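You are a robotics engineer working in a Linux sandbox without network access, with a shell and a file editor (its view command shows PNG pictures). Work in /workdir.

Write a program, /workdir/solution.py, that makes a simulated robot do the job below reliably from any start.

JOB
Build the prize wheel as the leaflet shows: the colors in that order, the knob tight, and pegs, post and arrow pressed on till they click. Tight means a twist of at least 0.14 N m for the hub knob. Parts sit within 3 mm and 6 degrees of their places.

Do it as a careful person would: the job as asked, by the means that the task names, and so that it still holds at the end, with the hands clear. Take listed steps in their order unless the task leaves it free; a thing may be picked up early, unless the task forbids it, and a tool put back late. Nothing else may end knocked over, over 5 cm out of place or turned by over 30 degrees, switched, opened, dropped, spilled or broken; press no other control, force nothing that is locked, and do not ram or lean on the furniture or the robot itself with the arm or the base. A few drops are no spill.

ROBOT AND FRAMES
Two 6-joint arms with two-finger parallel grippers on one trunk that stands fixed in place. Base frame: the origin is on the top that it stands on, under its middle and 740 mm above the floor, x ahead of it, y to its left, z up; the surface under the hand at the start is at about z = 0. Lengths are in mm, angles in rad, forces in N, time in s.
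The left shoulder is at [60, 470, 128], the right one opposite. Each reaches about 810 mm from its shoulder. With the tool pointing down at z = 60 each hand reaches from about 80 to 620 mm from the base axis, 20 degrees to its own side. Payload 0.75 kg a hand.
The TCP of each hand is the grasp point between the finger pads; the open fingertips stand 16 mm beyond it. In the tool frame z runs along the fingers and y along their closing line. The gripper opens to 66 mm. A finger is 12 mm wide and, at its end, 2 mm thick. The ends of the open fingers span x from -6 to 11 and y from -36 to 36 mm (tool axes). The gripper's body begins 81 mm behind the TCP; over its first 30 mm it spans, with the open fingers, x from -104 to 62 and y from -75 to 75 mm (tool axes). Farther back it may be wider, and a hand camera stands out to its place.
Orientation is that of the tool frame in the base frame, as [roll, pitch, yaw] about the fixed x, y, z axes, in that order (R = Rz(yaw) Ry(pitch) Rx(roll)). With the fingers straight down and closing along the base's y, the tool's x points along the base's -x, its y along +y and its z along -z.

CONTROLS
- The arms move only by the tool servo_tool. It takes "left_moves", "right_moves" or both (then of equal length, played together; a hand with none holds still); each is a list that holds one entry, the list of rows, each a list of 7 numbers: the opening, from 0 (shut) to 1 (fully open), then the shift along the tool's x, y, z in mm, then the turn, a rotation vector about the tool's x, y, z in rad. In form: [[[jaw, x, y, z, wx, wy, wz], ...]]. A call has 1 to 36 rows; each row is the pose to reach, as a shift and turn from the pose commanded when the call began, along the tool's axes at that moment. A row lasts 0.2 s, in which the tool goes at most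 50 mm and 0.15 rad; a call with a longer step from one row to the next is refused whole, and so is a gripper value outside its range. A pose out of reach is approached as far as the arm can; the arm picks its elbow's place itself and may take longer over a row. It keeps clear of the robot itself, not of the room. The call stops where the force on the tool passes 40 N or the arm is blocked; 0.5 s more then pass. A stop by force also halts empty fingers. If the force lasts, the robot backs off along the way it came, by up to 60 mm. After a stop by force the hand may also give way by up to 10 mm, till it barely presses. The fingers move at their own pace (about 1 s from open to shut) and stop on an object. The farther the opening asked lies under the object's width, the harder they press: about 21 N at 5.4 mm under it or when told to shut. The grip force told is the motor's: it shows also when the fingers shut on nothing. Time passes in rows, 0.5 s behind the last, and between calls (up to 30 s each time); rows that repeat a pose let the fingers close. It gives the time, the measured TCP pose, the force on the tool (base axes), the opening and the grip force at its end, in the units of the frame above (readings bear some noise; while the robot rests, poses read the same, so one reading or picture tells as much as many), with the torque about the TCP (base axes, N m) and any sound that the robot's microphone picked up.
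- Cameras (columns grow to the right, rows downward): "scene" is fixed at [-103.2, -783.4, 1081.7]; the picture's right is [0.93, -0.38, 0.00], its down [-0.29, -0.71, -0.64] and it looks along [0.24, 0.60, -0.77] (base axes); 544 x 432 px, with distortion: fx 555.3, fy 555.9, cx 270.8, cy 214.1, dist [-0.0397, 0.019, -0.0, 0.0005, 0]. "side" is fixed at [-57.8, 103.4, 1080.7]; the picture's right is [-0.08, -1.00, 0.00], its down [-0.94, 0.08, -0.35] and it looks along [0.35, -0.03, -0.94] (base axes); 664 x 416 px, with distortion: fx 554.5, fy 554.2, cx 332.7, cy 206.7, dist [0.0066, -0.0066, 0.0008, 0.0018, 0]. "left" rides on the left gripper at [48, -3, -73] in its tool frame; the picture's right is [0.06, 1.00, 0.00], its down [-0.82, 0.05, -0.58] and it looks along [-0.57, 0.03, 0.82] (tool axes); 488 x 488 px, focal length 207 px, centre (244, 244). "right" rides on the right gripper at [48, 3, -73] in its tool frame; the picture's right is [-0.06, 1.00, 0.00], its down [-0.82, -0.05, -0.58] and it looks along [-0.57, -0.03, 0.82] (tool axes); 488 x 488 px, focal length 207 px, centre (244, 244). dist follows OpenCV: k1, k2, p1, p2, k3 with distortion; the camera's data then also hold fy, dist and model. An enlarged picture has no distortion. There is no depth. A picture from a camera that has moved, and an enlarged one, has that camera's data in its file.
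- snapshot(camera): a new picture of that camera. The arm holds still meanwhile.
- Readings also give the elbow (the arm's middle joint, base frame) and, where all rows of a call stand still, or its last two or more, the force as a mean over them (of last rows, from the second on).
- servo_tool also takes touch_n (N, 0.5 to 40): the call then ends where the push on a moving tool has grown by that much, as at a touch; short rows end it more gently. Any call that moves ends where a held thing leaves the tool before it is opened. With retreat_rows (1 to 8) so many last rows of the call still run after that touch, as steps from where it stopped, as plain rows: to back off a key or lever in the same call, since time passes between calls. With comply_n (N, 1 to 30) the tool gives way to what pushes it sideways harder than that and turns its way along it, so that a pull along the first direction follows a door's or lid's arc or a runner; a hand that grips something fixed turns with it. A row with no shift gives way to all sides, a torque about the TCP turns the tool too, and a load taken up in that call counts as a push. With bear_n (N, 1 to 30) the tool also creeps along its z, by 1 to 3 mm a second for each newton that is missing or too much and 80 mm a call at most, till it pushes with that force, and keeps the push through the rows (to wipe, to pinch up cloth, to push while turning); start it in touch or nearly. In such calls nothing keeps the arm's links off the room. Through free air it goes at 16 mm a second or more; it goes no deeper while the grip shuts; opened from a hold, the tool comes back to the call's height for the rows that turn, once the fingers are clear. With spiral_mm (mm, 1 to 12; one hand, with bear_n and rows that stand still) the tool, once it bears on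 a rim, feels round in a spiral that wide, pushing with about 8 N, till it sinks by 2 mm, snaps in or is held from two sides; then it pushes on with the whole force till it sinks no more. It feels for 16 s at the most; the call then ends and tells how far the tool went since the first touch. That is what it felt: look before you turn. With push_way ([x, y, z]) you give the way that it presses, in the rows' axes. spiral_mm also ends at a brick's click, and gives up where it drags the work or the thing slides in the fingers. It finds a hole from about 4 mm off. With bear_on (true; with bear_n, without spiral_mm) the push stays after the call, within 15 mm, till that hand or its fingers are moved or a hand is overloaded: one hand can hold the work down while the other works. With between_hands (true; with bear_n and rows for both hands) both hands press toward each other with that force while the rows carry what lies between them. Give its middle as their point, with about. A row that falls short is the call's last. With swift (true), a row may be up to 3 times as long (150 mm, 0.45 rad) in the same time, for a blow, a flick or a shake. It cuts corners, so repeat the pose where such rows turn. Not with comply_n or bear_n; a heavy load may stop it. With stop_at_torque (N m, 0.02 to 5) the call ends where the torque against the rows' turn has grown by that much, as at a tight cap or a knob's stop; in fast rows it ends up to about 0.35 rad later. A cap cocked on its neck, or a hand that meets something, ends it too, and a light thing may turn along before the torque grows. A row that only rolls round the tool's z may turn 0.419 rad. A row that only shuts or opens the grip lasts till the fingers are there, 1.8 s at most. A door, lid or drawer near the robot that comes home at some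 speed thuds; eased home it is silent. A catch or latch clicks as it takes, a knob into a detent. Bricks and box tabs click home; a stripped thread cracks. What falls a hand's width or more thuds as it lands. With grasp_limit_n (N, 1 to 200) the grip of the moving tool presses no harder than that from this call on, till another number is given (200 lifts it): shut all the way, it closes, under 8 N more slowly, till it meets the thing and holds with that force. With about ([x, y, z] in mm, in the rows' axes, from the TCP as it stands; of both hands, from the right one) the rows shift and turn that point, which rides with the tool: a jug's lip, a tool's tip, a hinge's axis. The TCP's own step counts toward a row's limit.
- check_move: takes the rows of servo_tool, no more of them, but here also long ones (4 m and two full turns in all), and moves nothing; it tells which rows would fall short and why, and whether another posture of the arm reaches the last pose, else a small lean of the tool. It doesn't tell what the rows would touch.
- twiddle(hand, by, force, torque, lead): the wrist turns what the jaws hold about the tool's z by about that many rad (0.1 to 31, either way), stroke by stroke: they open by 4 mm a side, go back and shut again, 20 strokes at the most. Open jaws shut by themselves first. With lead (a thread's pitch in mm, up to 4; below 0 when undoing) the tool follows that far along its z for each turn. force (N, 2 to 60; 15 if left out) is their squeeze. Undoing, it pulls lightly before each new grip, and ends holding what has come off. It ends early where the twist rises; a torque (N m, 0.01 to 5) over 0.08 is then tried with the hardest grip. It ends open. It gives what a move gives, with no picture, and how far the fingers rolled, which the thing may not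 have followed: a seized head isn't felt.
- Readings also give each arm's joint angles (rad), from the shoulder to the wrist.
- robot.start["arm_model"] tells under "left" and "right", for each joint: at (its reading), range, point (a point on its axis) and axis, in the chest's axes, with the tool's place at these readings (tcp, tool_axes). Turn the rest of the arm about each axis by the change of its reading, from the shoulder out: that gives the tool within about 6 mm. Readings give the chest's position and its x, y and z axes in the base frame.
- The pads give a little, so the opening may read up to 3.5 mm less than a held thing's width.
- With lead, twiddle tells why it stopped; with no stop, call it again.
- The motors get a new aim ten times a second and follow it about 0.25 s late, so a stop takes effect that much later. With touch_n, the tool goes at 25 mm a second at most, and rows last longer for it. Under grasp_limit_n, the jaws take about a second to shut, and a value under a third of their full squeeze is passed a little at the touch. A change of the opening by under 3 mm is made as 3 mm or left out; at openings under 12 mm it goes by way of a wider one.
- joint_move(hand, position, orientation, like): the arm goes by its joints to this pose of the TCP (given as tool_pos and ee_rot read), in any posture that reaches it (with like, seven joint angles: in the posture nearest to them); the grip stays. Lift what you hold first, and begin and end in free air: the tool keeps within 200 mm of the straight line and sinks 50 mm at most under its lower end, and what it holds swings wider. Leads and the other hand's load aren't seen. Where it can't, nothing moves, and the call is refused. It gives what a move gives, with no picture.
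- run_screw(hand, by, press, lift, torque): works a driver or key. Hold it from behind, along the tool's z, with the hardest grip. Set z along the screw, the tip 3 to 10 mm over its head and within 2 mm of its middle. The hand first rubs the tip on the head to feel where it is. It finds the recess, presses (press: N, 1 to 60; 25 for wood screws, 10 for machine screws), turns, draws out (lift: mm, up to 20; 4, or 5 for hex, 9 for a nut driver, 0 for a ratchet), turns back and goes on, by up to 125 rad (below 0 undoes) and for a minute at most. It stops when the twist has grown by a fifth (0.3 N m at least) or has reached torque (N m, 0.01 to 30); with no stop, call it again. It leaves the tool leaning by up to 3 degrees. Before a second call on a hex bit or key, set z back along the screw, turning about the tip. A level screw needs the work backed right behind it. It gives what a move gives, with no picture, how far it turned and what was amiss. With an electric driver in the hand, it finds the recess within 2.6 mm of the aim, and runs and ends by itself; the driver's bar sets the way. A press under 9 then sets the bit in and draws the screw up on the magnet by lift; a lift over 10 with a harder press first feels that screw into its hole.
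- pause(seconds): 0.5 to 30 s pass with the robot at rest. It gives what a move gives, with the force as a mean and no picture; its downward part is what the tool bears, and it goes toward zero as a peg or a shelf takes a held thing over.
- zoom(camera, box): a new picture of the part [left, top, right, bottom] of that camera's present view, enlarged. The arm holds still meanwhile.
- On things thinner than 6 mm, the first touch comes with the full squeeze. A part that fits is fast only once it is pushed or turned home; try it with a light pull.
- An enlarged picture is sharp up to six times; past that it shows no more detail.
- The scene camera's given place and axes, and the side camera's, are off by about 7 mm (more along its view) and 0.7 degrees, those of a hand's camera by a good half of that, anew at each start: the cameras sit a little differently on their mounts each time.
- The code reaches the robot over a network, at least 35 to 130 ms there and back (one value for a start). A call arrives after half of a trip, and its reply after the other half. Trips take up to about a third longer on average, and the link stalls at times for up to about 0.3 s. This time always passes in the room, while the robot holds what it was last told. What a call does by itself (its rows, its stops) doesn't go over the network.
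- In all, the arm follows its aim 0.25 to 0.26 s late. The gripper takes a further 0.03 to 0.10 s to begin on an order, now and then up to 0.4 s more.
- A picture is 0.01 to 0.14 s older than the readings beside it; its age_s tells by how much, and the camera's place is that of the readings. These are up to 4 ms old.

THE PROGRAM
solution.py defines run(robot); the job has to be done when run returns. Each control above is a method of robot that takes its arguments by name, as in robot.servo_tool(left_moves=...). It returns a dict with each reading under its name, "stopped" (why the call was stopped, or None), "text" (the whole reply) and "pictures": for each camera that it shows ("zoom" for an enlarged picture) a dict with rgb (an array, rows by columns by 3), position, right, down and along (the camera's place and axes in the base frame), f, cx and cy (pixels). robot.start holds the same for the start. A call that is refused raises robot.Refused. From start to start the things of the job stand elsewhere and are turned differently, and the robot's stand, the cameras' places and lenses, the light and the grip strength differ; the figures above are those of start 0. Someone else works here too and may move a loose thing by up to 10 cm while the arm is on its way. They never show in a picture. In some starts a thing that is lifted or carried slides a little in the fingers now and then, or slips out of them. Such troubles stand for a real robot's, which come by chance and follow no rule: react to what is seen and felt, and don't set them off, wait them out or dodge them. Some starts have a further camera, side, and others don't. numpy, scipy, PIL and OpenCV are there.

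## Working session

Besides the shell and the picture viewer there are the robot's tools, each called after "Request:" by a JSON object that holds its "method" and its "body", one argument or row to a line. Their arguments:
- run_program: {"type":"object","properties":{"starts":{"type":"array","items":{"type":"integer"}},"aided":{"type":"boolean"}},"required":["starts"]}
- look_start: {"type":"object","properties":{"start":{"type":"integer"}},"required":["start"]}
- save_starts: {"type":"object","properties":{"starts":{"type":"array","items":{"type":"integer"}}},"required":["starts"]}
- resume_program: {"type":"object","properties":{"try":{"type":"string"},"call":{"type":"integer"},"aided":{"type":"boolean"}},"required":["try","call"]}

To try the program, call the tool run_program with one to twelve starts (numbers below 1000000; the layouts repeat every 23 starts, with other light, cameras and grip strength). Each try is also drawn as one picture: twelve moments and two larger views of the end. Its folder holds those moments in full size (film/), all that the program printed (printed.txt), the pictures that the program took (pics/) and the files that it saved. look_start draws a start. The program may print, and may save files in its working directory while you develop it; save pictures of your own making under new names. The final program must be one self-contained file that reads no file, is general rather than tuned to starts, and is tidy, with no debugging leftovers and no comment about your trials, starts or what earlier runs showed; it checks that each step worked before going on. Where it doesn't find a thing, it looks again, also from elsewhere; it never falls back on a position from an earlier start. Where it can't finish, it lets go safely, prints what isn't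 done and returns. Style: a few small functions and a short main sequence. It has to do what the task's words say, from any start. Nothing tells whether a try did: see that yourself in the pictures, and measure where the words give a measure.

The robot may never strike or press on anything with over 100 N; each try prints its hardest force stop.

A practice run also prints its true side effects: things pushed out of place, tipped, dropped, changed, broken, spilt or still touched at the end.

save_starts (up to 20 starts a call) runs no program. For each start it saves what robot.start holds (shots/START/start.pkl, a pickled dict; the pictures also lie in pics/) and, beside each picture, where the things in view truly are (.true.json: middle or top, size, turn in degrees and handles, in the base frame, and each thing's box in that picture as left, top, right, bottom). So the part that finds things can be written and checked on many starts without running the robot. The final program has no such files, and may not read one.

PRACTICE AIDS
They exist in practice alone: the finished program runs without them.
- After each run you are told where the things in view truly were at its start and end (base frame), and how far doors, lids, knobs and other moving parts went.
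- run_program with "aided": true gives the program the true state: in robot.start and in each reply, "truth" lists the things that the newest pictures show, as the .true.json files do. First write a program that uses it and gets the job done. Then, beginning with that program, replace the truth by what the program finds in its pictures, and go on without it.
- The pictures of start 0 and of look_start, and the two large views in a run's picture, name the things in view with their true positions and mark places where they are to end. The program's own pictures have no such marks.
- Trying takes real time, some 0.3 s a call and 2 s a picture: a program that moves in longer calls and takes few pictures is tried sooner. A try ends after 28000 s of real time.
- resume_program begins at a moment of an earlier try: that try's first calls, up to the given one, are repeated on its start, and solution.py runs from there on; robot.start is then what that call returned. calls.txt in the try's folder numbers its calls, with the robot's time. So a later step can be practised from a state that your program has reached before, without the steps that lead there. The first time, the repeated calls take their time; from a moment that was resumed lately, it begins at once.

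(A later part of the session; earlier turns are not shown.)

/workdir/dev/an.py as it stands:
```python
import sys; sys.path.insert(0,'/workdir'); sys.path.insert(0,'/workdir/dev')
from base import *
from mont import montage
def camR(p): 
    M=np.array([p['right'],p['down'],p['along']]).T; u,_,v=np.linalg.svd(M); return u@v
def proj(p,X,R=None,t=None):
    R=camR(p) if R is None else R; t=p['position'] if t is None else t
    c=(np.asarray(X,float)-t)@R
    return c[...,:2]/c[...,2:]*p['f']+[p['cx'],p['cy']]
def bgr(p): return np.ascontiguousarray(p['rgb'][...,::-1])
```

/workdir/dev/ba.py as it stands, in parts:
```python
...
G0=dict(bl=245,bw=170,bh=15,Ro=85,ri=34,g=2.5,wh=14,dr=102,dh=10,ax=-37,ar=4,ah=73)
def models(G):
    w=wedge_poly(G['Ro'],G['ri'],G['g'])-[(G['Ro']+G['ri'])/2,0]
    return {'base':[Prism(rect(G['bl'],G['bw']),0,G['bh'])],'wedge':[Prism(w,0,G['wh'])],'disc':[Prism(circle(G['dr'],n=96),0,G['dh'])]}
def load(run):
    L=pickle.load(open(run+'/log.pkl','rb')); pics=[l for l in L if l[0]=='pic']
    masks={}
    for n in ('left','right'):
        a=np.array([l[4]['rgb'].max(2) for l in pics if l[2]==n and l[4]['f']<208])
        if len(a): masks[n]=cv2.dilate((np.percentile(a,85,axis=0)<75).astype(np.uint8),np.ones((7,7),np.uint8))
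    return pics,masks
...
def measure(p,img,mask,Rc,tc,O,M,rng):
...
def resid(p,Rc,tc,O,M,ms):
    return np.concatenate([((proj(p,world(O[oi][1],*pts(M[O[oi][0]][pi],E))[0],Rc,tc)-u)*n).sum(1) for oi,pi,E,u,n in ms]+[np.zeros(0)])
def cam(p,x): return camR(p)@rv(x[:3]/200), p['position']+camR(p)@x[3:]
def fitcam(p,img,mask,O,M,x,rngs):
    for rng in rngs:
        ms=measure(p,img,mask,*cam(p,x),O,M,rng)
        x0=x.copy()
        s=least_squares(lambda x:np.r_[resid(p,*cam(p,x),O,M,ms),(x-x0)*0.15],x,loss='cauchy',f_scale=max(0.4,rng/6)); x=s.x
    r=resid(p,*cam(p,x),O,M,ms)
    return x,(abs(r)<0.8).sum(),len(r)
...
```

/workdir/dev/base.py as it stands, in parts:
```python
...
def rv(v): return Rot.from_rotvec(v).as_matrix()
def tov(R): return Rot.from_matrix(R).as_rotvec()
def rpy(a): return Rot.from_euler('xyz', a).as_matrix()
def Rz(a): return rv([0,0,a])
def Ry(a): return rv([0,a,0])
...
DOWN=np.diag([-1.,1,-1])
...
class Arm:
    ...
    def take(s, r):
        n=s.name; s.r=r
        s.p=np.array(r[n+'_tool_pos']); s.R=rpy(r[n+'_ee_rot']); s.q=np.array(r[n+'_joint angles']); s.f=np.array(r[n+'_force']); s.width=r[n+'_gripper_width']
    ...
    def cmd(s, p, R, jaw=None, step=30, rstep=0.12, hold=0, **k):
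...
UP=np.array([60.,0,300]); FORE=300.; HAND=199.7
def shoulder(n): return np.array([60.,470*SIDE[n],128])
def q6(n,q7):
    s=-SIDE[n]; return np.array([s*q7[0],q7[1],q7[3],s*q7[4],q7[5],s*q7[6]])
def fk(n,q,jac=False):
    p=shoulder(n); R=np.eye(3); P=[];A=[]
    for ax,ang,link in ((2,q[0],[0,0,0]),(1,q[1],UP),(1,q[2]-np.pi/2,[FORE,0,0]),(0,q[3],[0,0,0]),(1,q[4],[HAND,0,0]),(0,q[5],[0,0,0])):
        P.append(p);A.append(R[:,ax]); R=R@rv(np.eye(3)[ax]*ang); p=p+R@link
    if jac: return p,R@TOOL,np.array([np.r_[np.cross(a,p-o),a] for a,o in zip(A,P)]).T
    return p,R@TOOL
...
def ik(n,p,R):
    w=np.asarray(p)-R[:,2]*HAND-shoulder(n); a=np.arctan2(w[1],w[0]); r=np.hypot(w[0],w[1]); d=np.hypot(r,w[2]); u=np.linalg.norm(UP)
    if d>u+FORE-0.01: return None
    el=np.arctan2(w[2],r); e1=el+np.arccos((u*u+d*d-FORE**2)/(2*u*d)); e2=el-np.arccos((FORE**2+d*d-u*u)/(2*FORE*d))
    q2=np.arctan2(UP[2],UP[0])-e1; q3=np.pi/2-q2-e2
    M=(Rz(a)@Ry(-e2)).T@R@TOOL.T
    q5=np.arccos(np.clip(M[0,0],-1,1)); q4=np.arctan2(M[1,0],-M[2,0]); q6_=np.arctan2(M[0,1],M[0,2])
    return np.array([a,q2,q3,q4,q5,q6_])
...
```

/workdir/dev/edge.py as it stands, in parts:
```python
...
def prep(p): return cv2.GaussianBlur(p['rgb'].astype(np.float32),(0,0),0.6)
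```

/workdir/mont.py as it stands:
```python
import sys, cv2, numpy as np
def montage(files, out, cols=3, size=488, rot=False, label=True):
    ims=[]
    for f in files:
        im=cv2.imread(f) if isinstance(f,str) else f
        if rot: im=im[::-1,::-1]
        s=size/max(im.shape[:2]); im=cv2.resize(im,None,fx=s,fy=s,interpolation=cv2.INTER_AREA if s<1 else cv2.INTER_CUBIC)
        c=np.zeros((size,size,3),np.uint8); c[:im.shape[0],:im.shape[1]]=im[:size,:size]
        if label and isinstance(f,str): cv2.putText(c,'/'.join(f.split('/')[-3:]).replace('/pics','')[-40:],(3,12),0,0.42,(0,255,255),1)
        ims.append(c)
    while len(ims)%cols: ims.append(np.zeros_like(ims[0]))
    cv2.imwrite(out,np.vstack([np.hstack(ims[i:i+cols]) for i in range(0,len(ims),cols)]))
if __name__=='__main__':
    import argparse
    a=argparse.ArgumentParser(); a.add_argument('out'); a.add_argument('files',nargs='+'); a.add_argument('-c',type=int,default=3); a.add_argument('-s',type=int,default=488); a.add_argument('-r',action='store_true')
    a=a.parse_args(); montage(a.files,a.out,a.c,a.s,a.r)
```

View /workdir/tmp/a.png

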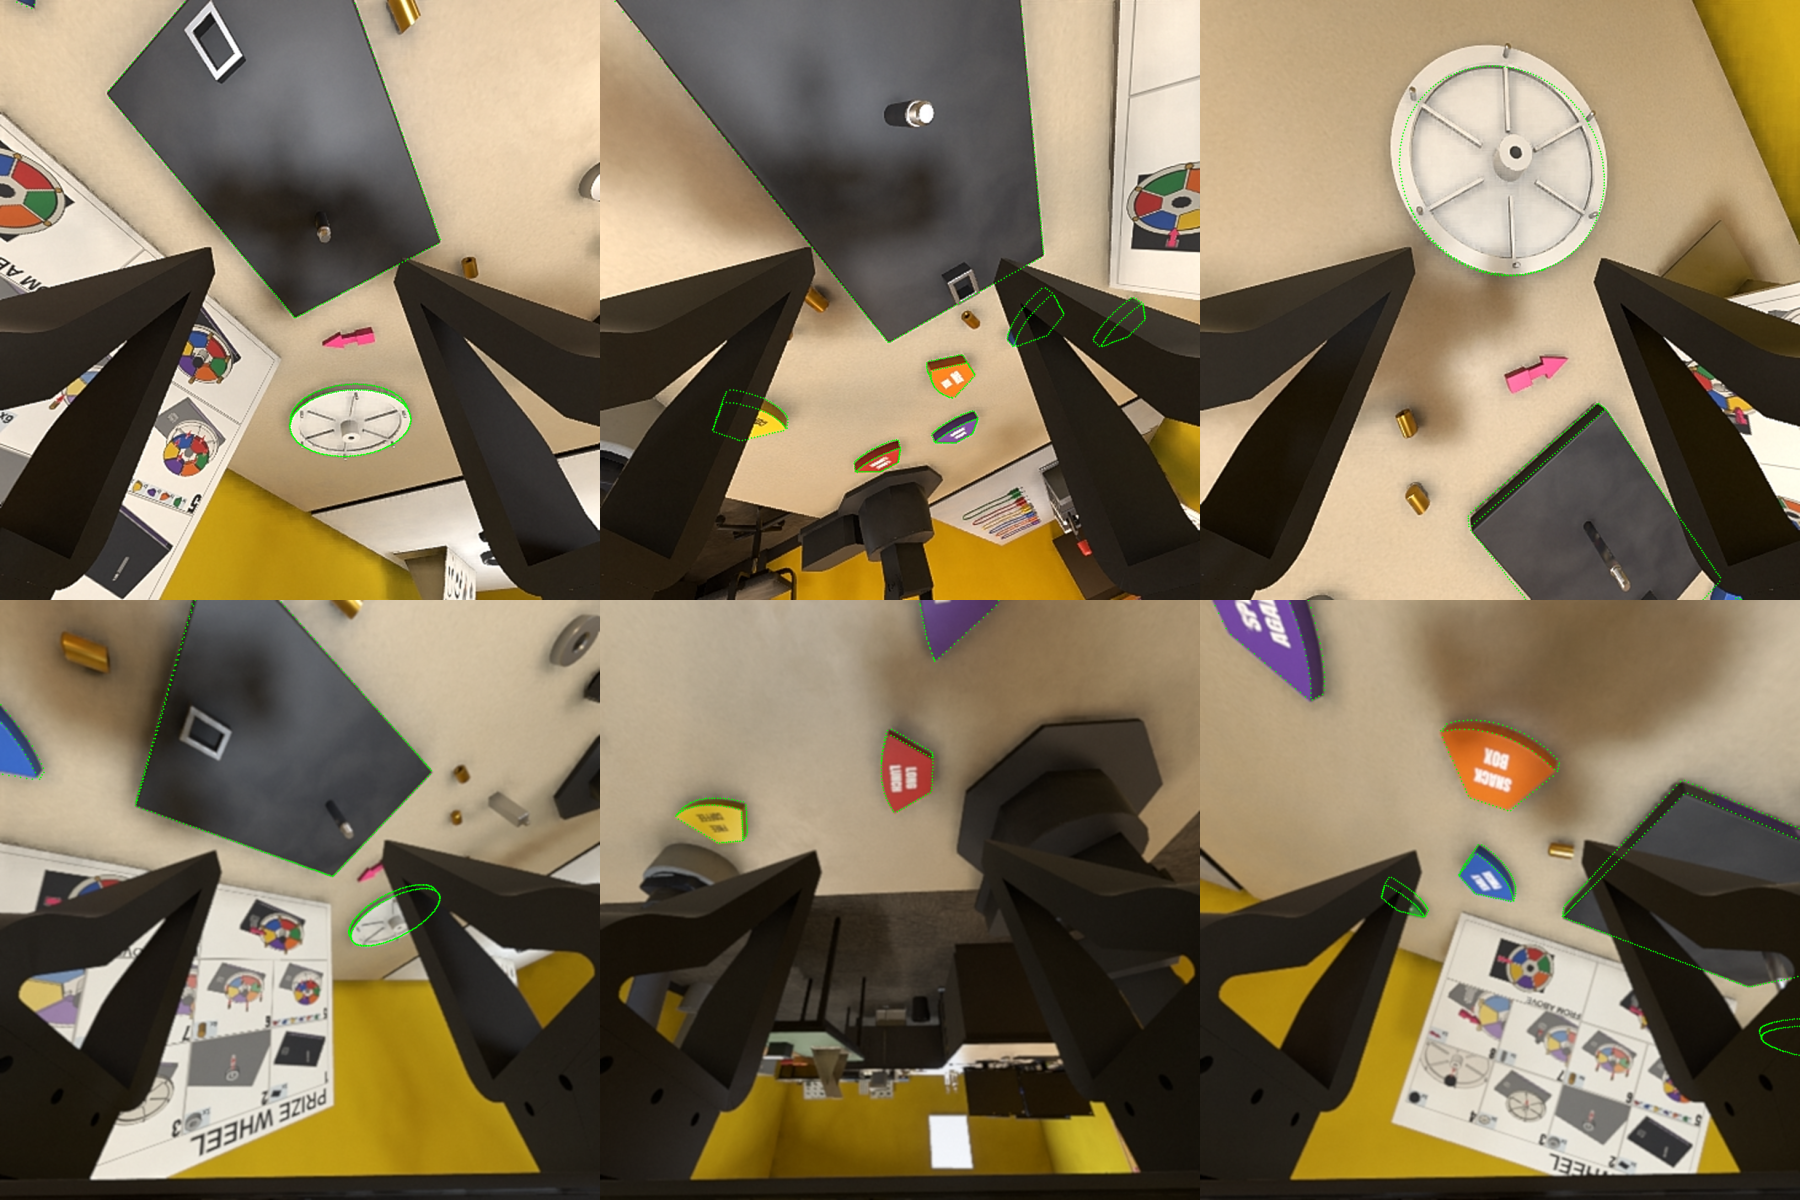

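```bash
cd /workdir; python3 dev/ba.py runs/004_start0 > /dev/null; cat > dev/ba2.py <<'EOF'
from ba import *
run=sys.argv[1]; pics,masks=load(run); X,O=pickle.load(open(run+'/init.pkl','rb'))
imgs=[prep(l[4]) for l in pics]; G=dict(G0); keys=['bh','Ro','ri','g','dh']
for n in ('left','right'):
    idx=[i for i,l in enumerate(pics) if l[2]==n]; med=np.median([X[i] for i in idx],0)
    for i in idx:
        if abs(X[i]-med).max()>9:
            c=[fitcam(pics[i][4],imgs[i],masks[n],O,models(G),med+[a,b,0,0,0,0],(5,3,2)) for a in(-4,0,4) for b in (-4,0,4)]
            X[i]=max(c,key=lambda c:c[1])[0]
O0=[o[1].copy() for o in O]
for it in range(3):
    M=models(G); ms=[measure(l[4],imgs[i],masks[l[2]],*cam(l[4],X[i]),O,M,2) for i,l in enumerate(pics)]
    N=len(pics); X0=np.array(X)
    def un(z):
        g=dict(G); g.update(zip(keys,z[-len(keys):])); return z[:6*N].reshape(N,6),[[O[k][0],z[6*N+3*k:6*N+3*k+3]/[1,1,100]] for k in range(len(O))],g
    def f(z):
        x,o,g=un(z); m=models(g)
        return np.concatenate([np.r_[resid(l[4],*cam(l[4],x[i]),o,m,ms[i]),(x[i]-X0[i])*.05] for i,l in enumerate(pics)]+[(a[1]-b)*[1,1,60] for a,b in zip(o,O0)])
    z=np.r_[X0.ravel(),np.concatenate([o[1]*[1,1,100] for o in O]),[G[k] for k in keys]]
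    cnt=[sum(len(m[2]) for m in ms[i])+6 for i in range(N)]; S=np.zeros((sum(cnt)+3*len(O),len(z)),bool); S[:,6*N:]=1; c=np.r_[0,np.cumsum(cnt)]
    for i in range(N): S[c[i]:c[i+1],6*i:6*i+6]=1
    from scipy.optimize._numdiff import approx_derivative, group_columns
    from scipy.sparse import csr_matrix
    Ss=csr_matrix(S); gr=group_columns(Ss)
    for k in range(4):
        r=f(z); J=approx_derivative(f,z,method='2-point',abs_step=1e-4,f0=r,sparsity=(Ss,gr)).toarray(); w=1/(1+(r/0.4)**2)
        H=J.T@(J*w[:,None]); z=z-np.linalg.solve(H+1e-6*np.eye(len(z)),J.T@(w*r))
    X,O,G=un(z); print({k:round(G[k],2) for k in keys},np.median(abs(r)))
C=np.linalg.inv(H)*0.2**2; sd=np.sqrt(np.diag(C))[:6*N].reshape(N,6)
pickle.dump([(l[2],l[5],{k:v for k,v in l[4].items() if k!='rgb'},cam(l[4],X[i]),sd[i],H[6*i:6*i+6,6*i:6*i+6]) for i,l in enumerate(pics)],open(run+'/cams.pkl','wb'))
print([ (o[1]-b)*[1,1,57] for o,b in zip(O,O0)])
EOF
python3 dev/ba2.py runs/004_start4 & python3 dev/ba2.py runs/004_start0; wait
cat > dev/km.py <<'EOF'
from an import *
from scipy.optimize import least_squares
np.set_printoptions(precision=1)
for run in sys.argv[1:]:
  C=pickle.load(open(run+'/cams.pkl','rb'))
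  for n in ('left','right'):
    print(run,n)
    for nm,r,p,(Rc,tc),sd,H in C:
        if nm!=n or sd.max()>0.8: continue
        q=q6(n,r[n+'_joint angles']); pt,Rt=np.array(r[n+'_tool_pos']),rpy(r[n+'_ee_rot'])
        D=Rc@camR(p).T; ptrue=tc+D@(pt-p['position'])
        qt=ik(n,ptrue,D@Rt); qr=ik(n,pt,Rt)
        if qt is not None: print(np.degrees(q).round().astype(int),'dp',ptrue-pt,'rot',np.degrees(tov(D)),'tool',np.degrees(Rt.T@tov(D)),Rt.T@(ptrue-pt),'dq',np.degrees(qt-qr))
EOF
python3 dev/km.py runs/004_start4
```

```text
{'bh': np.float64(17.82), 'Ro': np.float64(84.68), 'ri': np.float64(33.43), 'g': np.float64(2.33), 'dh': np.float64(12.17)} 0.0751243337700612
{'bh': np.float64(18.05), 'Ro': np.float64(84.83), 'ri': np.float64(33.5), 'g': np.float64(2.35), 'dh': np.float64(12.41)} 0.06746675951138224
{'bh': np.float64(18.06), 'Ro': np.float64(84.84), 'ri': np.float64(33.51), 'g': np.float64(2.36), 'dh': np.float64(12.45)} 0.06733652823108027
[array([-0.29,  1.92,  0.01]), array([0.05, 2.66, 0.05]), array([-1.7 , -1.32, -0.27]), array([ 0.01,  0.49, -0.21]), array([-2.65,  0.44, -0.12]), array([ 0.12, -1.47, -0.11]), array([ 0.04, -0.18,  0.34]), array([ 1.12, -0.25,  0.1 ])]
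{'bh': np.float64(16.88), 'Ro': np.float64(84.48), 'ri': np.float64(33.45), 'g': np.float64(2.38), 'dh': np.float64(11.18)} 0.09348761534800686
{'bh': np.float64(16.98), 'Ro': np.float64(84.77), 'ri': np.float64(33.73), 'g': np.float64(2.54), 'dh': np.float64(11.28)} 0.08526250633180299
{'bh': np.float64(17.0), 'Ro': np.float64(84.67), 'ri': np.float64(33.62), 'g': np.float64(2.47), 'dh': np.float64(11.29)} 0.08558279743958912
[array([ 0.08,  0.12, -0.34]), array([-0.13,  1.21, -0.06]), array([-1.27, -0.31,  0.1 ]), array([ 0.15, -0.24,  0.37]), array([-0.16,  0.12, -0.27]), array([ 0.74, -0.46,  0.1 ]), array([ 0.2 ,  0.03, -0.07]), array([-0.67,  0.31, -0.31])]
runs/004_start4 left
[ -55   30   55    0   95 -112] dp [-0.4  1.1 -5. ] rot [-1.1  0.6 -3.6] tool [0.1 1.2 3.6] [-0.8  0.9  5. ] dq [ 0.5 -0.9  2.4 -1.1 -2.   4. ]
[-60  12 100  12  47 -72] dp [ 1.7 -1.8 -3.6] rot [ 0.1 -0.2 -2.6] tool [0.7 0.4 2.5] [-0.3 -0.9  4.2] dq [ 0.4  0.4  0.2 -1.  -1.2  3.5]
[-55  31  57   0  91 -71] dp [-0.6 -0.8 -5.1] rot [-1.2  0.4 -3.4] tool [1.  0.8 3.4] [ 0.9 -0.5  5.1] dq [ 0.3 -0.6  2.  -1.1 -2.1  3.8]
[-65  18  87  12  64  47] dp [-3.9 -0.6 -5.9] rot [-0.1  0.8 -3.1] tool [ 0.6 -1.3  2.8] [-2.4 -4.7  4.7] dq [ 0.2 -0.2  1.3 -1.5 -1.5  3.5]
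[-68  35  54  17  93  -7] dp [-2.  -0.2 -6.9] rot [-0.2  1.6 -3.5] tool [ 1.6 -0.5  3.5] [ 0.9 -3.8  6. ] dq [ 0.3 -0.7  2.3 -1.5 -2.2  3.4]
[-47  11  81 -12  77 -45] dp [-0.4 -3.  -3.2] rot [-1.5 -0.7 -3.1] tool [1.5 0.2 3.2] [ 0.4 -2.   3.9] dq [ 0.2 -0.2  1.1 -1.4 -1.8  3.9]
[-59  11  92   3  60  81] dp [-4.2 -0.4 -5. ] rot [-0.5  0.3 -2.9] tool [-0.2 -1.4  2.7] [-3.5 -3.6  4.1] dq [ 0.1 -0.3  1.4 -1.6 -1.5  3.5]
[-58  16  89   3  58 -10] dp [-1.5 -3.3 -4.1] rot [-0.6 -0.1 -2.9] tool [ 1.2 -0.5  2.7] [-0.2 -3.3  4.4] dq [ 0.1  0.2  0.7 -1.3 -1.5  3.5]
[-65  13  86  11  69  49] dp [-4.1 -0.8 -5.5] rot [-0.2  0.9 -3.2] tool [ 0.7 -1.4  2.9] [-2.7 -4.7  4.3] dq [ 0.2 -0.3  1.3 -1.6 -1.4  3.5]
[-72  14  86  23  70 -26] dp [-6.9 -5.5 -7.2] rot [ 1.1 -0.5 -2.4] tool [-0.3 -0.1  2.7] [  1.8 -10.5   4.1] dq [-1.2  0.9  0.2  0.7 -0.5  0.9]
[-52  15  92  -5  58 -74] dp [ 1.3 -2.  -3.3] rot [-0.7 -0.4 -2.8] tool [0.8 0.7 2.7] [-0.4 -1.4  3.8] dq [ 0.4  0.3  0.4 -1.2 -1.2  3.8]
[-56  32  44   0 103 -94] dp [-0.2  0.7 -5.2] rot [-1.2  0.5 -3.7] tool [0.6 1.1 3.7] [-0.3  0.7  5.2] dq [ 0.5 -1.3  3.3 -1.1 -2.6  4. ]
[-69  32  50  17  99 -95] dp [ 0.4  1.  -5.8] rot [ 0.1  1.3 -3.5] tool [0.4 1.1 3.6] [0.9 0.7 5.8] dq [ 0.5 -0.8  2.4 -1.1 -2.   3.4]
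[-71  33  61  24  89 -54] dp [-0.3  0.3 -6.3] rot [ 0.4  1.4 -3.3] tool [1.2 0.5 3.4] [ 2.3 -1.5  5.7] dq [ 0.4 -0.5  1.7 -1.1 -1.9  3.3]
[-41  -9 120  40  65  65] dp [-1.4  5.4 -7.9] rot [ 0.3  2.4 -2.5] tool [ 0.6 -1.7  2.9] [-0.9 -6.   7.5] dq [ 1.6 -0.4  1.2 -1.7 -1.8  4.5]
[-22  19  73  16  95  67] dp [-3.   2.1 -7.6] rot [-1.7  1.4 -3.4] tool [ 0.4 -1.6  3.7] [-0.1 -2.9  7.9] dq [ 0.8 -0.8  2.4 -1.6 -1.9  4. ]
[ -3  -4 119 -12  45  70] dp [ 2.4 -0.4 -3.9] rot [-0.1 -0.8 -2.7] tool [ 0.1 -1.1  2.6] [-0.1  0.8  4.5] dq [ 0.6  0.6  0.3 -2.  -1.1  4.7]
runs/004_start4 right
[60 23 65  2 75 -8] dp [-1.3  0.7  8.9] rot [ 1.  -0.7  1.3] tool [-0.1 -1.2 -1.3] [-2.7  1.4 -8.5] dq [ 0.  -0.9 -0.1  0.3 -0.2 -1.3]
[ 66  33  59 -10  73  33] dp [-2.2  2.5  9.1] rot [ 0.8 -0.6  1.4] tool [-0.8 -1.  -1.2] [-2.3  3.3 -8.8] dq [ 0.3 -0.7 -0.3  0.1 -0.1 -1.2]
[55 17 78 10 65 16] dp [-0.4 -0.2  8.4] rot [ 1.1 -0.9  1.2] tool [-0.7 -1.  -1.4] [-1.9  2.3 -7.9] dq [-0.1 -1.   0.1  0.4 -0.3 -1.5]
[39 31 60 34 85 96] dp [0.9 1.4 8.1] rot [ 0.4 -1.2  0.8] tool [-0.6 -0.3 -1.4] [ 5.2  1.5 -6.3] dq [ 0.2 -0.1 -1.6 -0.5  0.7 -0.3]
[54 28 55 10 85 53] dp [0.2 2.8 9.4] rot [ 0.6 -0.7  1. ] tool [-0.6 -0.4 -1.2] [-0.   5.3 -8.3] dq [ 0.2  0.3 -2.3 -0.1  1.2 -0.6]
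[ 67  31  56 -10  78  39] dp [-4.   3.2  9.2] rot [ 0.6 -0.9  1.2] tool [-0.5 -1.  -1.1] [-0.9  4.8 -9.3] dq [ 0.6 -0.5 -0.7 -0.4  0.2 -0.7]
[ 69  30  56 -11  83 -51] dp [-1.2  2.4  9.7] rot [0.9 0.  1.4] tool [ 0.4 -1.1 -1.1] [-2.4 -2.7 -9.3] dq [-0.  -0.2 -1.4  0.6  0.6 -1.5]
[  59   29   69    9   67 -122] dp [0.3 2.2 9.1] rot [ 0.6 -0.2  1.3] tool [ 0.6 -0.2 -1.3] [ 0.3 -4.8 -8. ] dq [-0.1 -0.1 -1.5  0.5  1.2 -1.3]
[ 74  23  67 -19  75  10] dp [-5.8  2.5  8.4] rot [ 0.7 -1.   1.5] tool [ 0.2 -1.4 -1.3] [-2.8  3.7 -9.4] dq [ 0.9 -0.8  0.  -0.6 -0.3 -0.6]
[60 26 67  2 72 83] dp [-1.3  3.1  9.3] rot [ 0.4 -0.8  1.1] tool [-0.7 -0.2 -1.2] [ 2.4  4.8 -8.3] dq [ 0.4 -0.2 -1.4 -0.3  0.8 -0.8]
[51 24 70 17 69 -4] dp [-0.1 -0.3  8.2] rot [ 1.1 -0.8  1.1] tool [-0.4 -1.1 -1.4] [-2.1  2.2 -7.6] dq [-0.2 -0.9  0.2  0.5 -0.3 -1.5]
[ 66  25  62  -6  80 -70] dp [-0.   2.4  9.9] rot [0.7 0.1 1.3] tool [ 0.4 -0.9 -1.1] [-1.6 -4.3 -9.1] dq [-0.2  0.2 -2.1  0.8  1.2 -1.6]
[ 41  22  70   1  88 -46] dp [0.8 0.8 8.4] rot [ 0.8 -0.3  1.5] tool [ 0.2 -0.8 -1.5] [-0.9 -0.7 -8.4] dq [-0.2 -0.3 -1.1  0.4  0.7 -1.6]
[52  8 99 33 85 69] dp [1.2 1.2 7.6] rot [ 1.  -0.9  1.1] tool [-0.5 -0.5 -1.6] [ 3.8  1.4 -6.7] dq [ 0.1 -0.5 -1.  -0.3  0.6 -0.7]
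[ 69   5 107 -25  72  60] dp [-3.9  3.6  7.5] rot [ 0.6 -0.2  1.7] tool [-1.  -0.8 -1.2] [-0.   2.3 -9. ] dq [ 0.8 -0.9 -0.3  0.   0.2 -1.1]
[ 14  -9 112  12  91  41] dp [ 2.5 -0.4  8.2] rot [ 0.1 -1.   1.5] tool [-0.  -0.8 -1.6] [ 0.3  0.8 -8.5] dq [ 0.1 -0.3 -1.4 -0.5  1.  -1.1]
[112 -42 129 -18  95   5] dp [-4.2 -0.8  9.2] rot [1.  0.5 1.5] tool [-0.2 -1.5 -1.1] [ -0.3   1.3 -10.1] dq [ 1.7 -0.8 -1.4  0.1  1.1 -0.2]
[ 48  29  68 -15  92 122] dp [-0.7  5.   7.8] rot [ 0.1 -0.3  1.6] tool [-0.8  0.  -1.4] [ 2.5  0.9 -8.9] dq [ 0.6  0.  -1.5 -0.3  0.9 -1.3]
[65 12 97 24 78 30] dp [-0.7  1.8  8.1] rot [ 1.4 -0.7  1. ] tool [-0.4 -0.9 -1.5] [ 2.1  4.1 -7. ] dq [ 0.3 -0.9 -0.5 -0.1  0.1 -0.7]
[ 52  25  60  -2 112  82] dp [0.2 4.  8.3] rot [ 0.7 -0.4  1.3] tool [-0.8 -0.3 -1.3] [ 2.   1.  -8.9] dq [ 0.4  0.4 -2.3 -0.1  1.2 -1. ]
[ 31 -19 126   0  74  62] dp [-0.  -0.2  7.1] rot [ 0.6 -0.8  1.5] tool [-1.  -0.4 -1.5] [-0.  -0.2 -7.1] dq [-0.1 -1.1 -0.4  0.1  0.5 -1.7]
```

```bash
cd /workdir; cat > dev/km2.py <<'EOF'
from an import *
from scipy.optimize import least_squares
np.set_printoptions(precision=2)
def grav(n,q):
    p,R,J=fk(n,q,True); w=p-R[:,2]*HAND; s=shoulder(n); e=s+Rz(q[0])@Ry(q[1])@UP
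    A=J[3:].T; O=[s,s,e,w,w,w]; tau=np.zeros(6)
    for m,c,k in ((0.8,(s+e)/2,2),(0.7,(e+w)/2,3),(0.9,w+R[:,2]*80-R[:,0]*10,6)):
        for j in range(k): tau[j]+=A[j]@np.cross(c-O[j],[0,0,-m*9.81])/1000
    return tau
def model(n,d,z,use):
    q=d['q']; qq=q+z['off']*0.01+z['comp']*0.01*d['g']+z['gain']*0.01*(q-d['qm'])+z['back']*0.01*d['dir']+z['sin']*.01*np.sin(q)+z['cos']*.01*np.cos(q)+z['play']*.01*np.tanh(d['g']/0.05)
    p,R=fk(n,qq); p=p+R@z['tcp']; B=rv(z['brot']*0.01); p=B@(p-shoulder(n))+shoulder(n)+z['bpos']; R=B@R
    return R@d['Rm']@rv(z['crot']*0.01), p+R@(d['tm']+z['cpos'])
SZ=dict(off=6,comp=6,gain=6,back=6,sin=6,cos=6,play=6,tcp=3,brot=3,bpos=3,crot=3,cpos=3)
def fit(n,D,use,show=True):
    def un(x):
        z={k:np.zeros(v) for k,v in SZ.items()}; i=0
        for k in use: z[k]=x[i:i+SZ[k]]; i+=SZ[k]
        return z
    def errs(x):
        z=un(x); E=[]
        for d in D:
            R,t=model(n,d,z,use); E.append(np.r_[tov(d['Rc'].T@R)*200,d['Rc'].T@(t-d['tc'])])
        return np.array(E)
    W=np.array([d['W'] for d in D])
    s=least_squares(lambda x:np.r_[np.einsum('nij,nj->ni',W,errs(x)).ravel(),x*0.1],np.zeros(sum(SZ[k] for k in use)),loss='soft_l1')
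    E=errs(s.x); 
    print(use,'cost %.1f'%s.cost,'med rot deg',np.median(abs(E[:,:3]),0)/200*57.3,'pos',np.median(abs(E[:,3:]),0))
    if show: print('     ',{k:un(s.x)[k] for k in use})
    return E
for run in sys.argv[1:]:
  C=pickle.load(open(run+'/cams.pkl','rb'))
  for n in ('left','right'):
    print(run,n); D=[]; last=None
    for nm,r,p,(Rc,tc),sd,H in C:
        if nm!=n: continue
        pt,Rt=np.array(r[n+'_tool_pos']),rpy(r[n+'_ee_rot']); q=ik(n,pt,Rt); dr=np.sign(q-last) if last is not None else q*0; last=q
        if sd.max()>0.6: continue
        cov=np.linalg.inv(H)*0.4**2+np.eye(6)*0.2**2
        D.append(dict(q=q,g=grav(n,q),dir=dr,Rm=Rt.T@camR(p),tm=Rt.T@(p['position']-pt),Rc=Rc,tc=tc,W=np.linalg.cholesky(np.linalg.inv(cov)).T))
    for d in D: d['qm']=np.mean([e['q'] for e in D],0)
    print(len(D),np.mean([d['tm'] for d in D],0),np.std([d['tm'] for d in D],0))
    b=['off','crot','cpos']
    fit(n,D,b); fit(n,D,b+['bpos','brot']); fit(n,D,b+['comp']);fit(n,D,b+['comp','bpos','brot']); fit(n,D,b+['comp','bpos','brot','back']); fit(n,D,b+['comp','bpos','brot','gain'],0);fit(n,D,b+['comp','bpos','brot','play'],0)
EOF
python3 dev/km2.py runs/004_start4 runs/004_start0 | sed 's/array//g'
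```

```text
runs/004_start4 left
17 [ 47.64  -2.75 -72.63] [0.43 0.38 0.22]
['off', 'crot', 'cpos'] cost 153.2 med rot deg [0.07 0.07 0.03] pos [0.54 0.65 0.26]
      {'off': ([ 0.59, -1.11,  1.15, -2.47, -0.71, -5.49]), 'crot': ([-0.44, -7.11,  9.75]), 'cpos': ([-1.24,  3.9 ,  6.65])}
['off', 'crot', 'cpos', 'bpos', 'brot'] cost 47.7 med rot deg [0.03 0.07 0.03] pos [0.21 0.18 0.22]
      {'off': ([ 0.32,  0.83, -0.77, -2.24, -0.54,  1.15]), 'crot': ([-0.42, -3.34,  4.37]), 'cpos': ([-1.39,  0.77,  6.92]), 'bpos': ([-3.4 ,  3.9 ,  1.69]), 'brot': ([-0.37,  0.01,  0.33])}
['off', 'crot', 'cpos', 'comp'] cost 123.8 med rot deg [0.09 0.09 0.08] pos [0.46 0.66 0.26]
      {'off': ([ 0.47, -2.21,  2.64, -2.19, -0.63, -4.25]), 'crot': ([-0.41, -6.42,  8.57]), 'cpos': ([-1.42,  3.35,  7.48]), 'comp': ([-0.  ,  0.13, -0.37,  1.08, -0.08, -0.93])}
['off', 'crot', 'cpos', 'comp', 'bpos', 'brot'] cost 41.4 med rot deg [0.05 0.05 0.04] pos [0.24 0.21 0.15]
      {'off': ([ 0.32,  1.41, -0.43, -2.29, -0.75,  3.67]), 'crot': ([-0.45, -1.86,  2.32]), 'cpos': ([-1.52, -0.46,  8.02]), 'comp': ([-0.  , -0.06, -0.08,  0.38,  0.31, -1.38]), 'bpos': ([-3.65,  4.37,  3.53]), 'brot': ([-0.32, -0.08,  0.33])}
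['off', 'crot', 'cpos', 'comp', 'bpos', 'brot', 'back'] cost 39.9 med rot deg [0.04 0.05 0.03] pos [0.24 0.2  0.18]
      {'off': ([ 0.33,  1.54, -0.39, -2.32, -0.79,  3.38]), 'crot': ([-0.43, -2.04,  2.58]), 'cpos': ([-1.51, -0.3 ,  7.84]), 'comp': ([-0.  , -0.07, -0.08,  0.24,  0.12, -0.67]), 'bpos': ([-3.65,  4.34,  3.49]), 'brot': ([-0.37, -0.17,  0.33]), 'back': ([-0.03,  0.  , -0.02, -0.06, -0.03,  0.02])}
['off', 'crot', 'cpos', 'comp', 'bpos', 'brot', 'gain'] cost 38.0 med rot deg [0.05 0.04 0.03] pos [0.19 0.23 0.16]
['off', 'crot', 'cpos', 'comp', 'bpos', 'brot', 'play'] cost 41.2 med rot deg [0.05 0.05 0.03] pos [0.23 0.22 0.16]
runs/004_start4 right
19 [ 48.27   2.72 -72.2 ] [0.67 0.85 0.32]
['off', 'crot', 'cpos'] cost 129.4 med rot deg [0.11 0.15 0.07] pos [0.8  0.5  0.44]
      {'off': ([ 0.38, -0.2 , -0.85,  0.13, -0.31,  1.88]), 'crot': ([-0.74,  2.4 , -2.96]), 'cpos': ([ 1.58, -2.38, -4.69])}
['off', 'crot', 'cpos', 'bpos', 'brot'] cost 84.4 med rot deg [0.06 0.07 0.06] pos [0.53 0.44 0.42]
      {'off': ([ 0.16, -0.56, -0.46, -0.34, -1.  , -2.5 ]), 'crot': ([-0.68, -0.13,  0.5 ]), 'cpos': ([ 1.59,  0.05, -3.29]), 'bpos': ([-1.34,  0.  ,  4.48]), 'brot': ([-0.31,  0.91,  0.17])}
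['off', 'crot', 'cpos', 'comp'] cost 110.6 med rot deg [0.16 0.12 0.07] pos [0.72 0.66 0.28]
      {'off': ([ 0.43, -0.42,  0.3 ,  0.02, -0.43, -1.25]), 'crot': ([-0.65,  0.6 , -0.33]), 'cpos': ([ 1.7 , -0.66, -5.68]), 'comp': ([ 0.  ,  0.04, -0.26, -0.22, -1.28, -0.75])}
['off', 'crot', 'cpos', 'comp', 'bpos', 'brot'] cost 75.0 med rot deg [0.07 0.09 0.05] pos [0.64 0.4  0.37]
      {'off': ([ 0.18,  0.29, -1.26, -0.32, -0.85, -4.64]), 'crot': ([-0.71, -1.34,  2.32]), 'cpos': ([ 1.73,  1.04, -3.68]), 'comp': ([ 0.  , -0.07,  0.13,  0.04, -0.71, -3.44]), 'bpos': ([-1.41, -0.54,  4.27]), 'brot': ([-0.22,  0.79,  0.19])}
['off', 'crot', 'cpos', 'comp', 'bpos', 'brot', 'back'] cost 68.4 med rot deg [0.09 0.12 0.05] pos [0.49 0.36 0.27]
      {'off': ([ 0.16,  0.43, -1.46, -0.33, -0.76, -4.74]), 'crot': ([-0.73, -1.37,  2.35]), 'cpos': ([ 1.75,  1.06, -3.53]), 'comp': ([ 0.  , -0.05,  0.13,  0.01, -0.75, -2.62]), 'bpos': ([-1.87, -0.67,  4.33]), 'brot': ([-0.09,  0.76,  0.16]), 'back': ([-0.02,  0.02,  0.09, -0.05, -0.03, -0.01])}
['off', 'crot', 'cpos', 'comp', 'bpos', 'brot', 'gain'] cost 53.0 med rot deg [0.08 0.1  0.08] pos [0.4  0.39 0.21]
['off', 'crot', 'cpos', 'comp', 'bpos', 'brot', 'play'] cost 74.2 med rot deg [0.09 0.08 0.04] pos [0.66 0.41 0.37]
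runs/004_start0 left
16 [ 47.82  -2.68 -72.68] [0.52 0.54 0.25]
['off', 'crot', 'cpos'] cost 188.8 med rot deg [0.22 0.13 0.11] pos [0.46 0.76 0.74]
      {'off': ([-1.04, -1.4 ,  0.91, -0.2 , -2.36, -9.37]), 'crot': ([-0.64, -5.7 ,  7.78]), 'cpos': ([ 2.7 , -1.71, -7.12])}
['off', 'crot', 'cpos', 'bpos', 'brot'] cost 125.5 med rot deg [0.08 0.06 0.03] pos [0.39 0.32 0.18]
      {'off': ([-0.09, -1.56, -0.53,  0.77, -1.68, -6.52]), 'crot': ([-0.54, -4.41,  6.35]), 'cpos': ([ 3.27, -3.31, -9.21]), 'bpos': ([-5.37, -1.2 , -3.96]), 'brot': ([-0.06,  1.48, -0.1 ])}
['off', 'crot', 'cpos', 'comp'] cost 170.4 med rot deg [0.16 0.09 0.09] pos [0.48 0.64 0.51]
      {'off': ([-1.01, -1.13,  3.33, -0.01, -2.38, -6.62]), 'crot': ([-0.63, -4.13,  5.59]), 'cpos': ([ 2.77, -3.13, -7.4 ]), 'comp': ([-0.  , -0.03, -0.66,  1.33, -0.01, -7.59])}
['off', 'crot', 'cpos', 'comp', 'bpos', 'brot'] cost 117.3 med rot deg [0.07 0.04 0.04] pos [0.26 0.18 0.23]
      {'off': ([-0.09, -0.6 ,  1.21,  0.67, -1.95, -5.09]), 'crot': ([-0.38, -3.52,  5.2 ]), 'cpos': ([  3.42,  -4.11, -10.8 ]), 'comp': ([-0.  , -0.15, -0.63, -1.33, -0.72, -1.45]), 'bpos': ([-6.1 ,  0.63, -3.36]), 'brot': ([ 0.74,  1.92, -0.09])}
['off', 'crot', 'cpos', 'comp', 'bpos', 'brot', 'back'] cost 114.2 med rot deg [0.05 0.05 0.05] pos [0.3  0.26 0.21]
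      {'off': ([-0.06, -0.59,  0.9 ,  0.72, -1.89, -5.05]), 'crot': ([-0.38, -3.54,  5.2 ]), 'cpos': ([  3.48,  -4.1 , -10.38]), 'comp': ([-0.  , -0.16, -0.55, -1.45, -0.75, -0.2 ]), 'bpos': ([-6.42,  0.33, -3.19]), 'brot': ([ 0.68,  1.95, -0.06]), 'back': ([ 0.03,  0.03, -0.  , -0.03,  0.01, -0.06])}
['off', 'crot', 'cpos', 'comp', 'bpos', 'brot', 'gain'] cost 113.2 med rot deg [0.07 0.03 0.02] pos [0.32 0.27 0.23]
['off', 'crot', 'cpos', 'comp', 'bpos', 'brot', 'play'] cost 115.8 med rot deg [0.07 0.04 0.05] pos [0.25 0.21 0.23]
runs/004_start0 right
20 [ 47.88   2.2  -72.47] [0.71 0.73 0.37]
['off', 'crot', 'cpos'] cost 647.6 med rot deg [0.45 0.27 0.2 ] pos [1.93 1.33 0.62]
      {'off': ([-0.37, -2.05,  1.36,  4.88, -2.55,  9.77]), 'crot': ([-1.75,  7.13, -7.6 ]), 'cpos': ([ 0.13, -6.53, -1.37])}
['off', 'crot', 'cpos', 'bpos', 'brot'] cost 546.1 med rot deg [0.24 0.18 0.15] pos [1.01 0.97 0.31]
      {'off': ([-0.73, -0.2 , -0.2 ,  4.9 , -3.34,  0.11]), 'crot': ([-1.35,  1.53, -1.08]), 'cpos': ([ 0.36, -1.19, -1.9 ]), 'bpos': ([-7.39, -1.86,  3.07]), 'brot': ([ 0.5 ,  0.76, -0.73])}
['off', 'crot', 'cpos', 'comp'] cost 614.1 med rot deg [0.36 0.32 0.15] pos [1.7  1.09 0.44]
      {'off': ([-0.59, -3.23,  0.96,  5.23, -2.86, 10.2 ]), 'crot': ([-1.68,  7.35, -8.31]), 'cpos': ([-0.95, -6.06, -1.36]), 'comp': ([-0.  ,  0.1 ,  0.3 ,  3.26, -0.77,  5.41])}
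['off', 'crot', 'cpos', 'comp', 'bpos', 'brot'] cost 528.1 med rot deg [0.28 0.22 0.12] pos [0.7  0.67 0.33]
      {'off': ([-0.76,  0.28, -1.37,  4.91, -3.45, -0.98]), 'crot': ([-1.51,  0.98, -0.19]), 'cpos': ([-0.02, -0.08, -0.33]), 'comp': ([-0.  , -0.01,  0.47,  2.61, -0.24,  2.95]), 'bpos': ([-6.87, -1.71,  4.32]), 'brot': ([ 1.19,  0.21, -0.76])}
['off', 'crot', 'cpos', 'comp', 'bpos', 'brot', 'back'] cost 519.7 med rot deg [0.24 0.18 0.18] pos [0.59 0.77 0.46]
      {'off': ([-0.75,  0.49, -1.37,  4.92, -3.13, -1.17]), 'crot': ([-1.65,  0.93,  0.12]), 'cpos': ([-0.05, -0.03, -0.2 ]), 'comp': ([ 0.  , -0.02,  0.49,  2.89, -0.12,  1.51]), 'bpos': ([-6.22, -1.22,  3.59]), 'brot': ([ 1.41, -0.07, -0.75]), 'back': ([ 0.03,  0.08,  0.03, -0.12,  0.04, -0.13])}
['off', 'crot', 'cpos', 'comp', 'bpos', 'brot', 'gain'] cost 459.6 med rot deg [0.24 0.26 0.11] pos [0.83 1.21 0.62]
['off', 'crot', 'cpos', 'comp', 'bpos', 'brot', 'play'] cost 519.0 med rot deg [0.23 0.25 0.16] pos [0.74 0.71 0.1 ]
```

```bash
cd /workdir; python3 - <<'EOF'
import sys; sys.path.insert(0,'dev')
from an import *
np.set_printoptions(precision=4)
for n in ('left','right'):
    A=[];B=[]
    for s in range(12):
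        d=pickle.load(open(f'shots/{s}/start.pkl','rb')); p=d['pictures'][n]; Rt=rpy(d[n+'_ee_rot'])
        A.append(Rt.T@(p['position']-d[n+'_tool_pos'])); B.append(tov(Rt.T@camR(p)))
    print(n,np.mean(A,0),np.std(A,0),np.mean(B,0),np.std(B,0)); print(rv(np.mean(B,0)).T)
EOF
sed -i "s|pt,Rt=np.array(r\[n+'_tool_pos'\]),rpy(r\[n+'_ee_rot'\]); q=ik|Rt=camR(p)@MOUNT[n][0].T; pt=p['position']-Rt@MOUNT[n][1]; q=ik|" dev/km2.py
```

```text
left [ 47.4744  -2.9948 -72.7804] [0.421  0.3547 0.1429] [-0.4903 -0.4619  1.4598] [0.001  0.0011 0.0009]
[[ 0.0596  0.9982 -0.    ]
 [-0.8165  0.0487 -0.5752]
 [-0.5742  0.0343  0.818 ]]
right [ 48.0627   3.18   -72.176 ] [0.5266 0.7154 0.2071] [-0.4697 -0.4979  1.5746] [0.0013 0.0011 0.0008]
[[-0.0599  0.9982 -0.0005]
 [-0.8164 -0.0493 -0.5753]
 [-0.5743 -0.0341  0.8179]]
```

```bash
cd /workdir; cat >> dev/base.py <<'EOF'
MOUNT={'left':(rv([-0.4903,-0.4619,1.4598]),np.array([47.7,-2.9,-72.6])),'right':(rv([-0.4697,-0.4979,1.5746]),np.array([47.7,2.9,-72.6]))}
EOF
python3 - <<'EOF'
import re
s=open('dev/km2.py').read()
i=s.index("    b=['off'")
s=s[:i]+"""    b=['off','crot','cpos','bpos','brot']
    fit(n,D,b,0); fit(n,D,b+['comp'],0); fit(n,D,b+['back'],0); fit(n,D,b+['gain'],1);fit(n,D,b+['play'],0); fit(n,D,b+['sin','cos'],0);E=fit(n,D,b,0)
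    if run[-1]=='0' and n=='right':
        for d,e in zip(D,E): print(np.degrees(d['q']).round().astype(int),e)
"""
open('dev/km2.py','w').write(s)
EOF
python3 dev/km2.py runs/004_start4 runs/004_start0 | sed "s/array//g; s/'off', 'crot', 'cpos', 'bpos', 'brot'//"
```

```text
runs/004_start4 left
17 [ 47.7  -2.9 -72.6] [0. 0. 0.]
[] cost 47.5 med rot deg [0.03 0.07 0.03] pos [0.2  0.17 0.23]
[, 'comp'] cost 41.2 med rot deg [0.05 0.05 0.04] pos [0.22 0.22 0.16]
[, 'back'] cost 43.8 med rot deg [0.04 0.05 0.04] pos [0.22 0.15 0.23]
[, 'gain'] cost 38.1 med rot deg [0.05 0.04 0.03] pos [0.21 0.21 0.18]
      {'off': ([ 0.25,  1.07, -0.81, -2.29, -0.68,  3.19]), 'crot': ([-0.4 , -2.04,  2.61]), 'cpos': ([-1.54, -0.26,  8.61]), 'bpos': ([-3.29,  4.79,  4.09]), 'brot': ([-0.38, -0.08,  0.25]), 'gain': ([-0.03,  0.18,  0.4 , -0.42,  0.13,  0.  ])}
[, 'play'] cost 47.1 med rot deg [0.03 0.07 0.03] pos [0.21 0.19 0.23]
[, 'sin', 'cos'] cost 36.3 med rot deg [0.05 0.04 0.03] pos [0.19 0.21 0.16]
[] cost 47.5 med rot deg [0.03 0.07 0.03] pos [0.2  0.17 0.23]
runs/004_start4 right
19 [ 47.7   2.9 -72.6] [0. 0. 0.]
[] cost 84.2 med rot deg [0.06 0.06 0.06] pos [0.51 0.43 0.44]
[, 'comp'] cost 75.1 med rot deg [0.07 0.09 0.05] pos [0.62 0.34 0.38]
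[, 'back'] cost 74.2 med rot deg [0.05 0.09 0.06] pos [0.51 0.25 0.34]
[, 'gain'] cost 56.9 med rot deg [0.08 0.11 0.09] pos [0.35 0.41 0.24]
      {'off': ([ 0.15,  0.1 , -1.21, -0.34, -0.69, -1.2 ]), 'crot': ([-0.72,  0.67, -0.54]), 'cpos': ([ 1.68, -0.66, -3.95]), 'bpos': ([-2.1 , -0.91,  3.85]), 'brot': ([-0.19,  0.77,  0.16]), 'gain': ([-0.03,  0.39,  0.66,  0.07,  0.28, -0.02])}
[, 'play'] cost 79.9 med rot deg [0.05 0.05 0.06] pos [0.42 0.35 0.39]
[, 'sin', 'cos'] cost 53.8 med rot deg [0.06 0.11 0.09] pos [0.37 0.38 0.28]
[] cost 84.2 med rot deg [0.06 0.06 0.06] pos [0.51 0.43 0.44]
runs/004_start0 left
16 [ 47.7  -2.9 -72.6] [0. 0. 0.]
[] cost 125.3 med rot deg [0.08 0.06 0.03] pos [0.4  0.32 0.16]
[, 'comp'] cost 117.0 med rot deg [0.07 0.04 0.04] pos [0.27 0.17 0.22]
[, 'back'] cost 121.3 med rot deg [0.08 0.06 0.06] pos [0.3  0.34 0.2 ]
[, 'gain'] cost 118.6 med rot deg [0.07 0.04 0.04] pos [0.41 0.32 0.22]
      {'off': ([-0.04, -1.36, -0.97,  0.89, -1.85, -0.57]), 'crot': ([-0.51, -1.02,  1.61]), 'cpos': ([ 2.98, -6.35, -9.88]), 'bpos': ([-6.54, -0.35, -3.5 ]), 'brot': ([ 0.23,  1.77, -0.03]), 'gain': ([ 0.11, -0.49, -0.01,  0.59,  0.2 , -0.11])}
[, 'play'] cost 122.9 med rot deg [0.1  0.06 0.04] pos [0.38 0.33 0.14]
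[, 'sin', 'cos'] cost 110.3 med rot deg [0.07 0.06 0.04] pos [0.3  0.35 0.16]
[] cost 125.3 med rot deg [0.08 0.06 0.03] pos [0.4  0.32 0.16]
runs/004_start0 right
20 [ 47.7   2.9 -72.6] [0. 0. 0.]
[] cost 545.8 med rot deg [0.24 0.18 0.15] pos [1.01 0.96 0.32]
[, 'comp'] cost 528.3 med rot deg [0.28 0.22 0.12] pos [0.7  0.67 0.32]
[, 'back'] cost 533.7 med rot deg [0.24 0.2  0.19] pos [0.78 0.88 0.43]
[, 'gain'] cost 533.3 med rot deg [0.3  0.15 0.25] pos [0.93 0.64 0.42]
      {'off': ([-0.76,  1.18, -0.44,  4.68, -3.57, -0.9 ]), 'crot': ([-1.52,  1.13, -0.02]), 'cpos': ([ 0.37, -0.47, -0.87]), 'bpos': ([-8.42, -2.99,  6.14]), 'brot': ([ 1.09,  0.25, -0.76]), 'gain': ([-0.5 , -0.62, -0.25, -1.27, -0.17, -0.32])}
[, 'play'] cost 537.3 med rot deg [0.23 0.23 0.14] pos [0.87 0.71 0.31]
[, 'sin', 'cos'] cost 488.9 med rot deg [0.29 0.13 0.23] pos [0.53 0.73 0.54]
[] cost 545.8 med rot deg [0.24 0.18 0.15] pos [1.01 0.96 0.32]
[ 61  27  66   4  70 -13] [ 0.21  1.09  0.65 -0.19  0.09 -0.23]
[66 24 81 -9 53 65] [-1.22  0.09 -0.37 -0.88 -0.86 -0.18]
[62 23 67  2 75 -8] [ 0.3   0.94  0.34  0.03 -0.01 -0.25]
[67 31 62 -9 72 33] [-0.55 -0.3  -0.34  0.04 -0.2  -0.18]
[56 15 80 11 64 15] [ 0.28 -0.12 -0.    1.13 -0.36  0.58]
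[40 29 62 34 84 95] [ 14.32  -1.15   0.97   5.79   9.72 -10.27]
[55 27 57 11 84 53] [-0.55 -0.22 -0.26 -0.88 -0.2   0.55]
[ 69  29  60 -11  77  40] [-0.88  0.61 -0.62 -1.19 -0.56  0.04]
[  60   27   71    9   66 -123] [  5.52 -10.55  -1.34 -18.25   3.57  -5.48]
[ 76  22  69 -20  74  11] [-0.38  0.41  0.14 -0.41 -0.54 -0.16]
[62 24 69  2 71 84] [ 3.88 -2.07 -3.11 -0.3  -1.5  -1.45]
[70 17 99 -1 99 -1] [ 0.83  0.47  0.56 -1.35  1.17 -0.21]
[ 32  30  55  13 107  47] [ 1.36  2.52  1.27 -4.99  2.73 -0.11]
[  7  11 110  26  84  41] [-0.16 -0.62  0.35 -0.39 -0.09 -0.03]
[ 62 -10 117  22  60 -16] [ 1.98 -1.35 -1.96  3.35  3.22  0.33]
[ 71 -26 126   0  79 -45] [-11.41   1.91  -6.89   3.01 -12.14  -6.31]
[43 16 83  0 80 20] [ 1.42 -0.51  1.22  0.48  2.53  0.54]
[ 18  24  72  16 115  27] [ 0.13 -0.25 -0.1   0.08  0.01  0.32]
[46  9 98 33 85 69] [ 7.68  1.29 -0.37 -1.13  2.84  1.54]
[27 12 81 19 72 -9] [ 0.46  0.3   0.47  1.54  1.06 -0.41]
```

```bash
cd /workdir; cat > dev/e3.py <<'EOF'
def run(robot):
    L,R=Arm(robot,'left'),Arm(robot,'right')
    out={}
    R.cmd([300,-420,280],DOWN)
    for name,p0 in (('far',[300,40,130]),('near',[260,300,130])):
        R0=Rz(np.arctan2(p0[1]-470,p0[0]-60))@DOWN
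        r=robot.joint_move(hand='left',position=p0,orientation=list(Rot.from_matrix(R0).as_euler('xyz'))); L.take(r); L.cp,L.cR=np.array(p0,float),R0
        print(r['clock'],L.p-L.cp, r['text'][:200])
        for i in range(3):
            r=robot.pause(seconds=1.0); L.take(r); print(L.p-L.cp)
        q0=ik('left',L.cp,L.cR)
        for j in ((0,1,2,3,4,5) if name=='far' else (1,2)):
            st=[0.003,0.006,0.006,0.004,0.004,0.004][j]; rec=[]; n=7 if j in(1,2) else 4
            for k in list(range(1,n+1))+list(range(n-1,-n-1,-1))+list(range(-n+1,1)):
                qc=q0.copy(); qc[j]+=k*st
                L.cmd(*fk('left',qc)); rec.append(np.r_[qc-q0,ik('left',L.p,L.R)-q0,L.f])
            out[name,j]=np.array(rec)
    pickle.dump(out,open('steps.pkl','wb'))
EOF
cat dev/base.py dev/e3.py > solution.py; python3 -c "import matplotlib; print(matplotlib.__version__)"; pip list 2>/dev/null | head -40
```

```text
Traceback (most recent call last):
  File "<string>", line 1, in <module>
    import matplotlib; print(matplotlib.__version__)
    ^^^^^^^^^^^^^^^^^
ModuleNotFoundError: No module named 'matplotlib'
```

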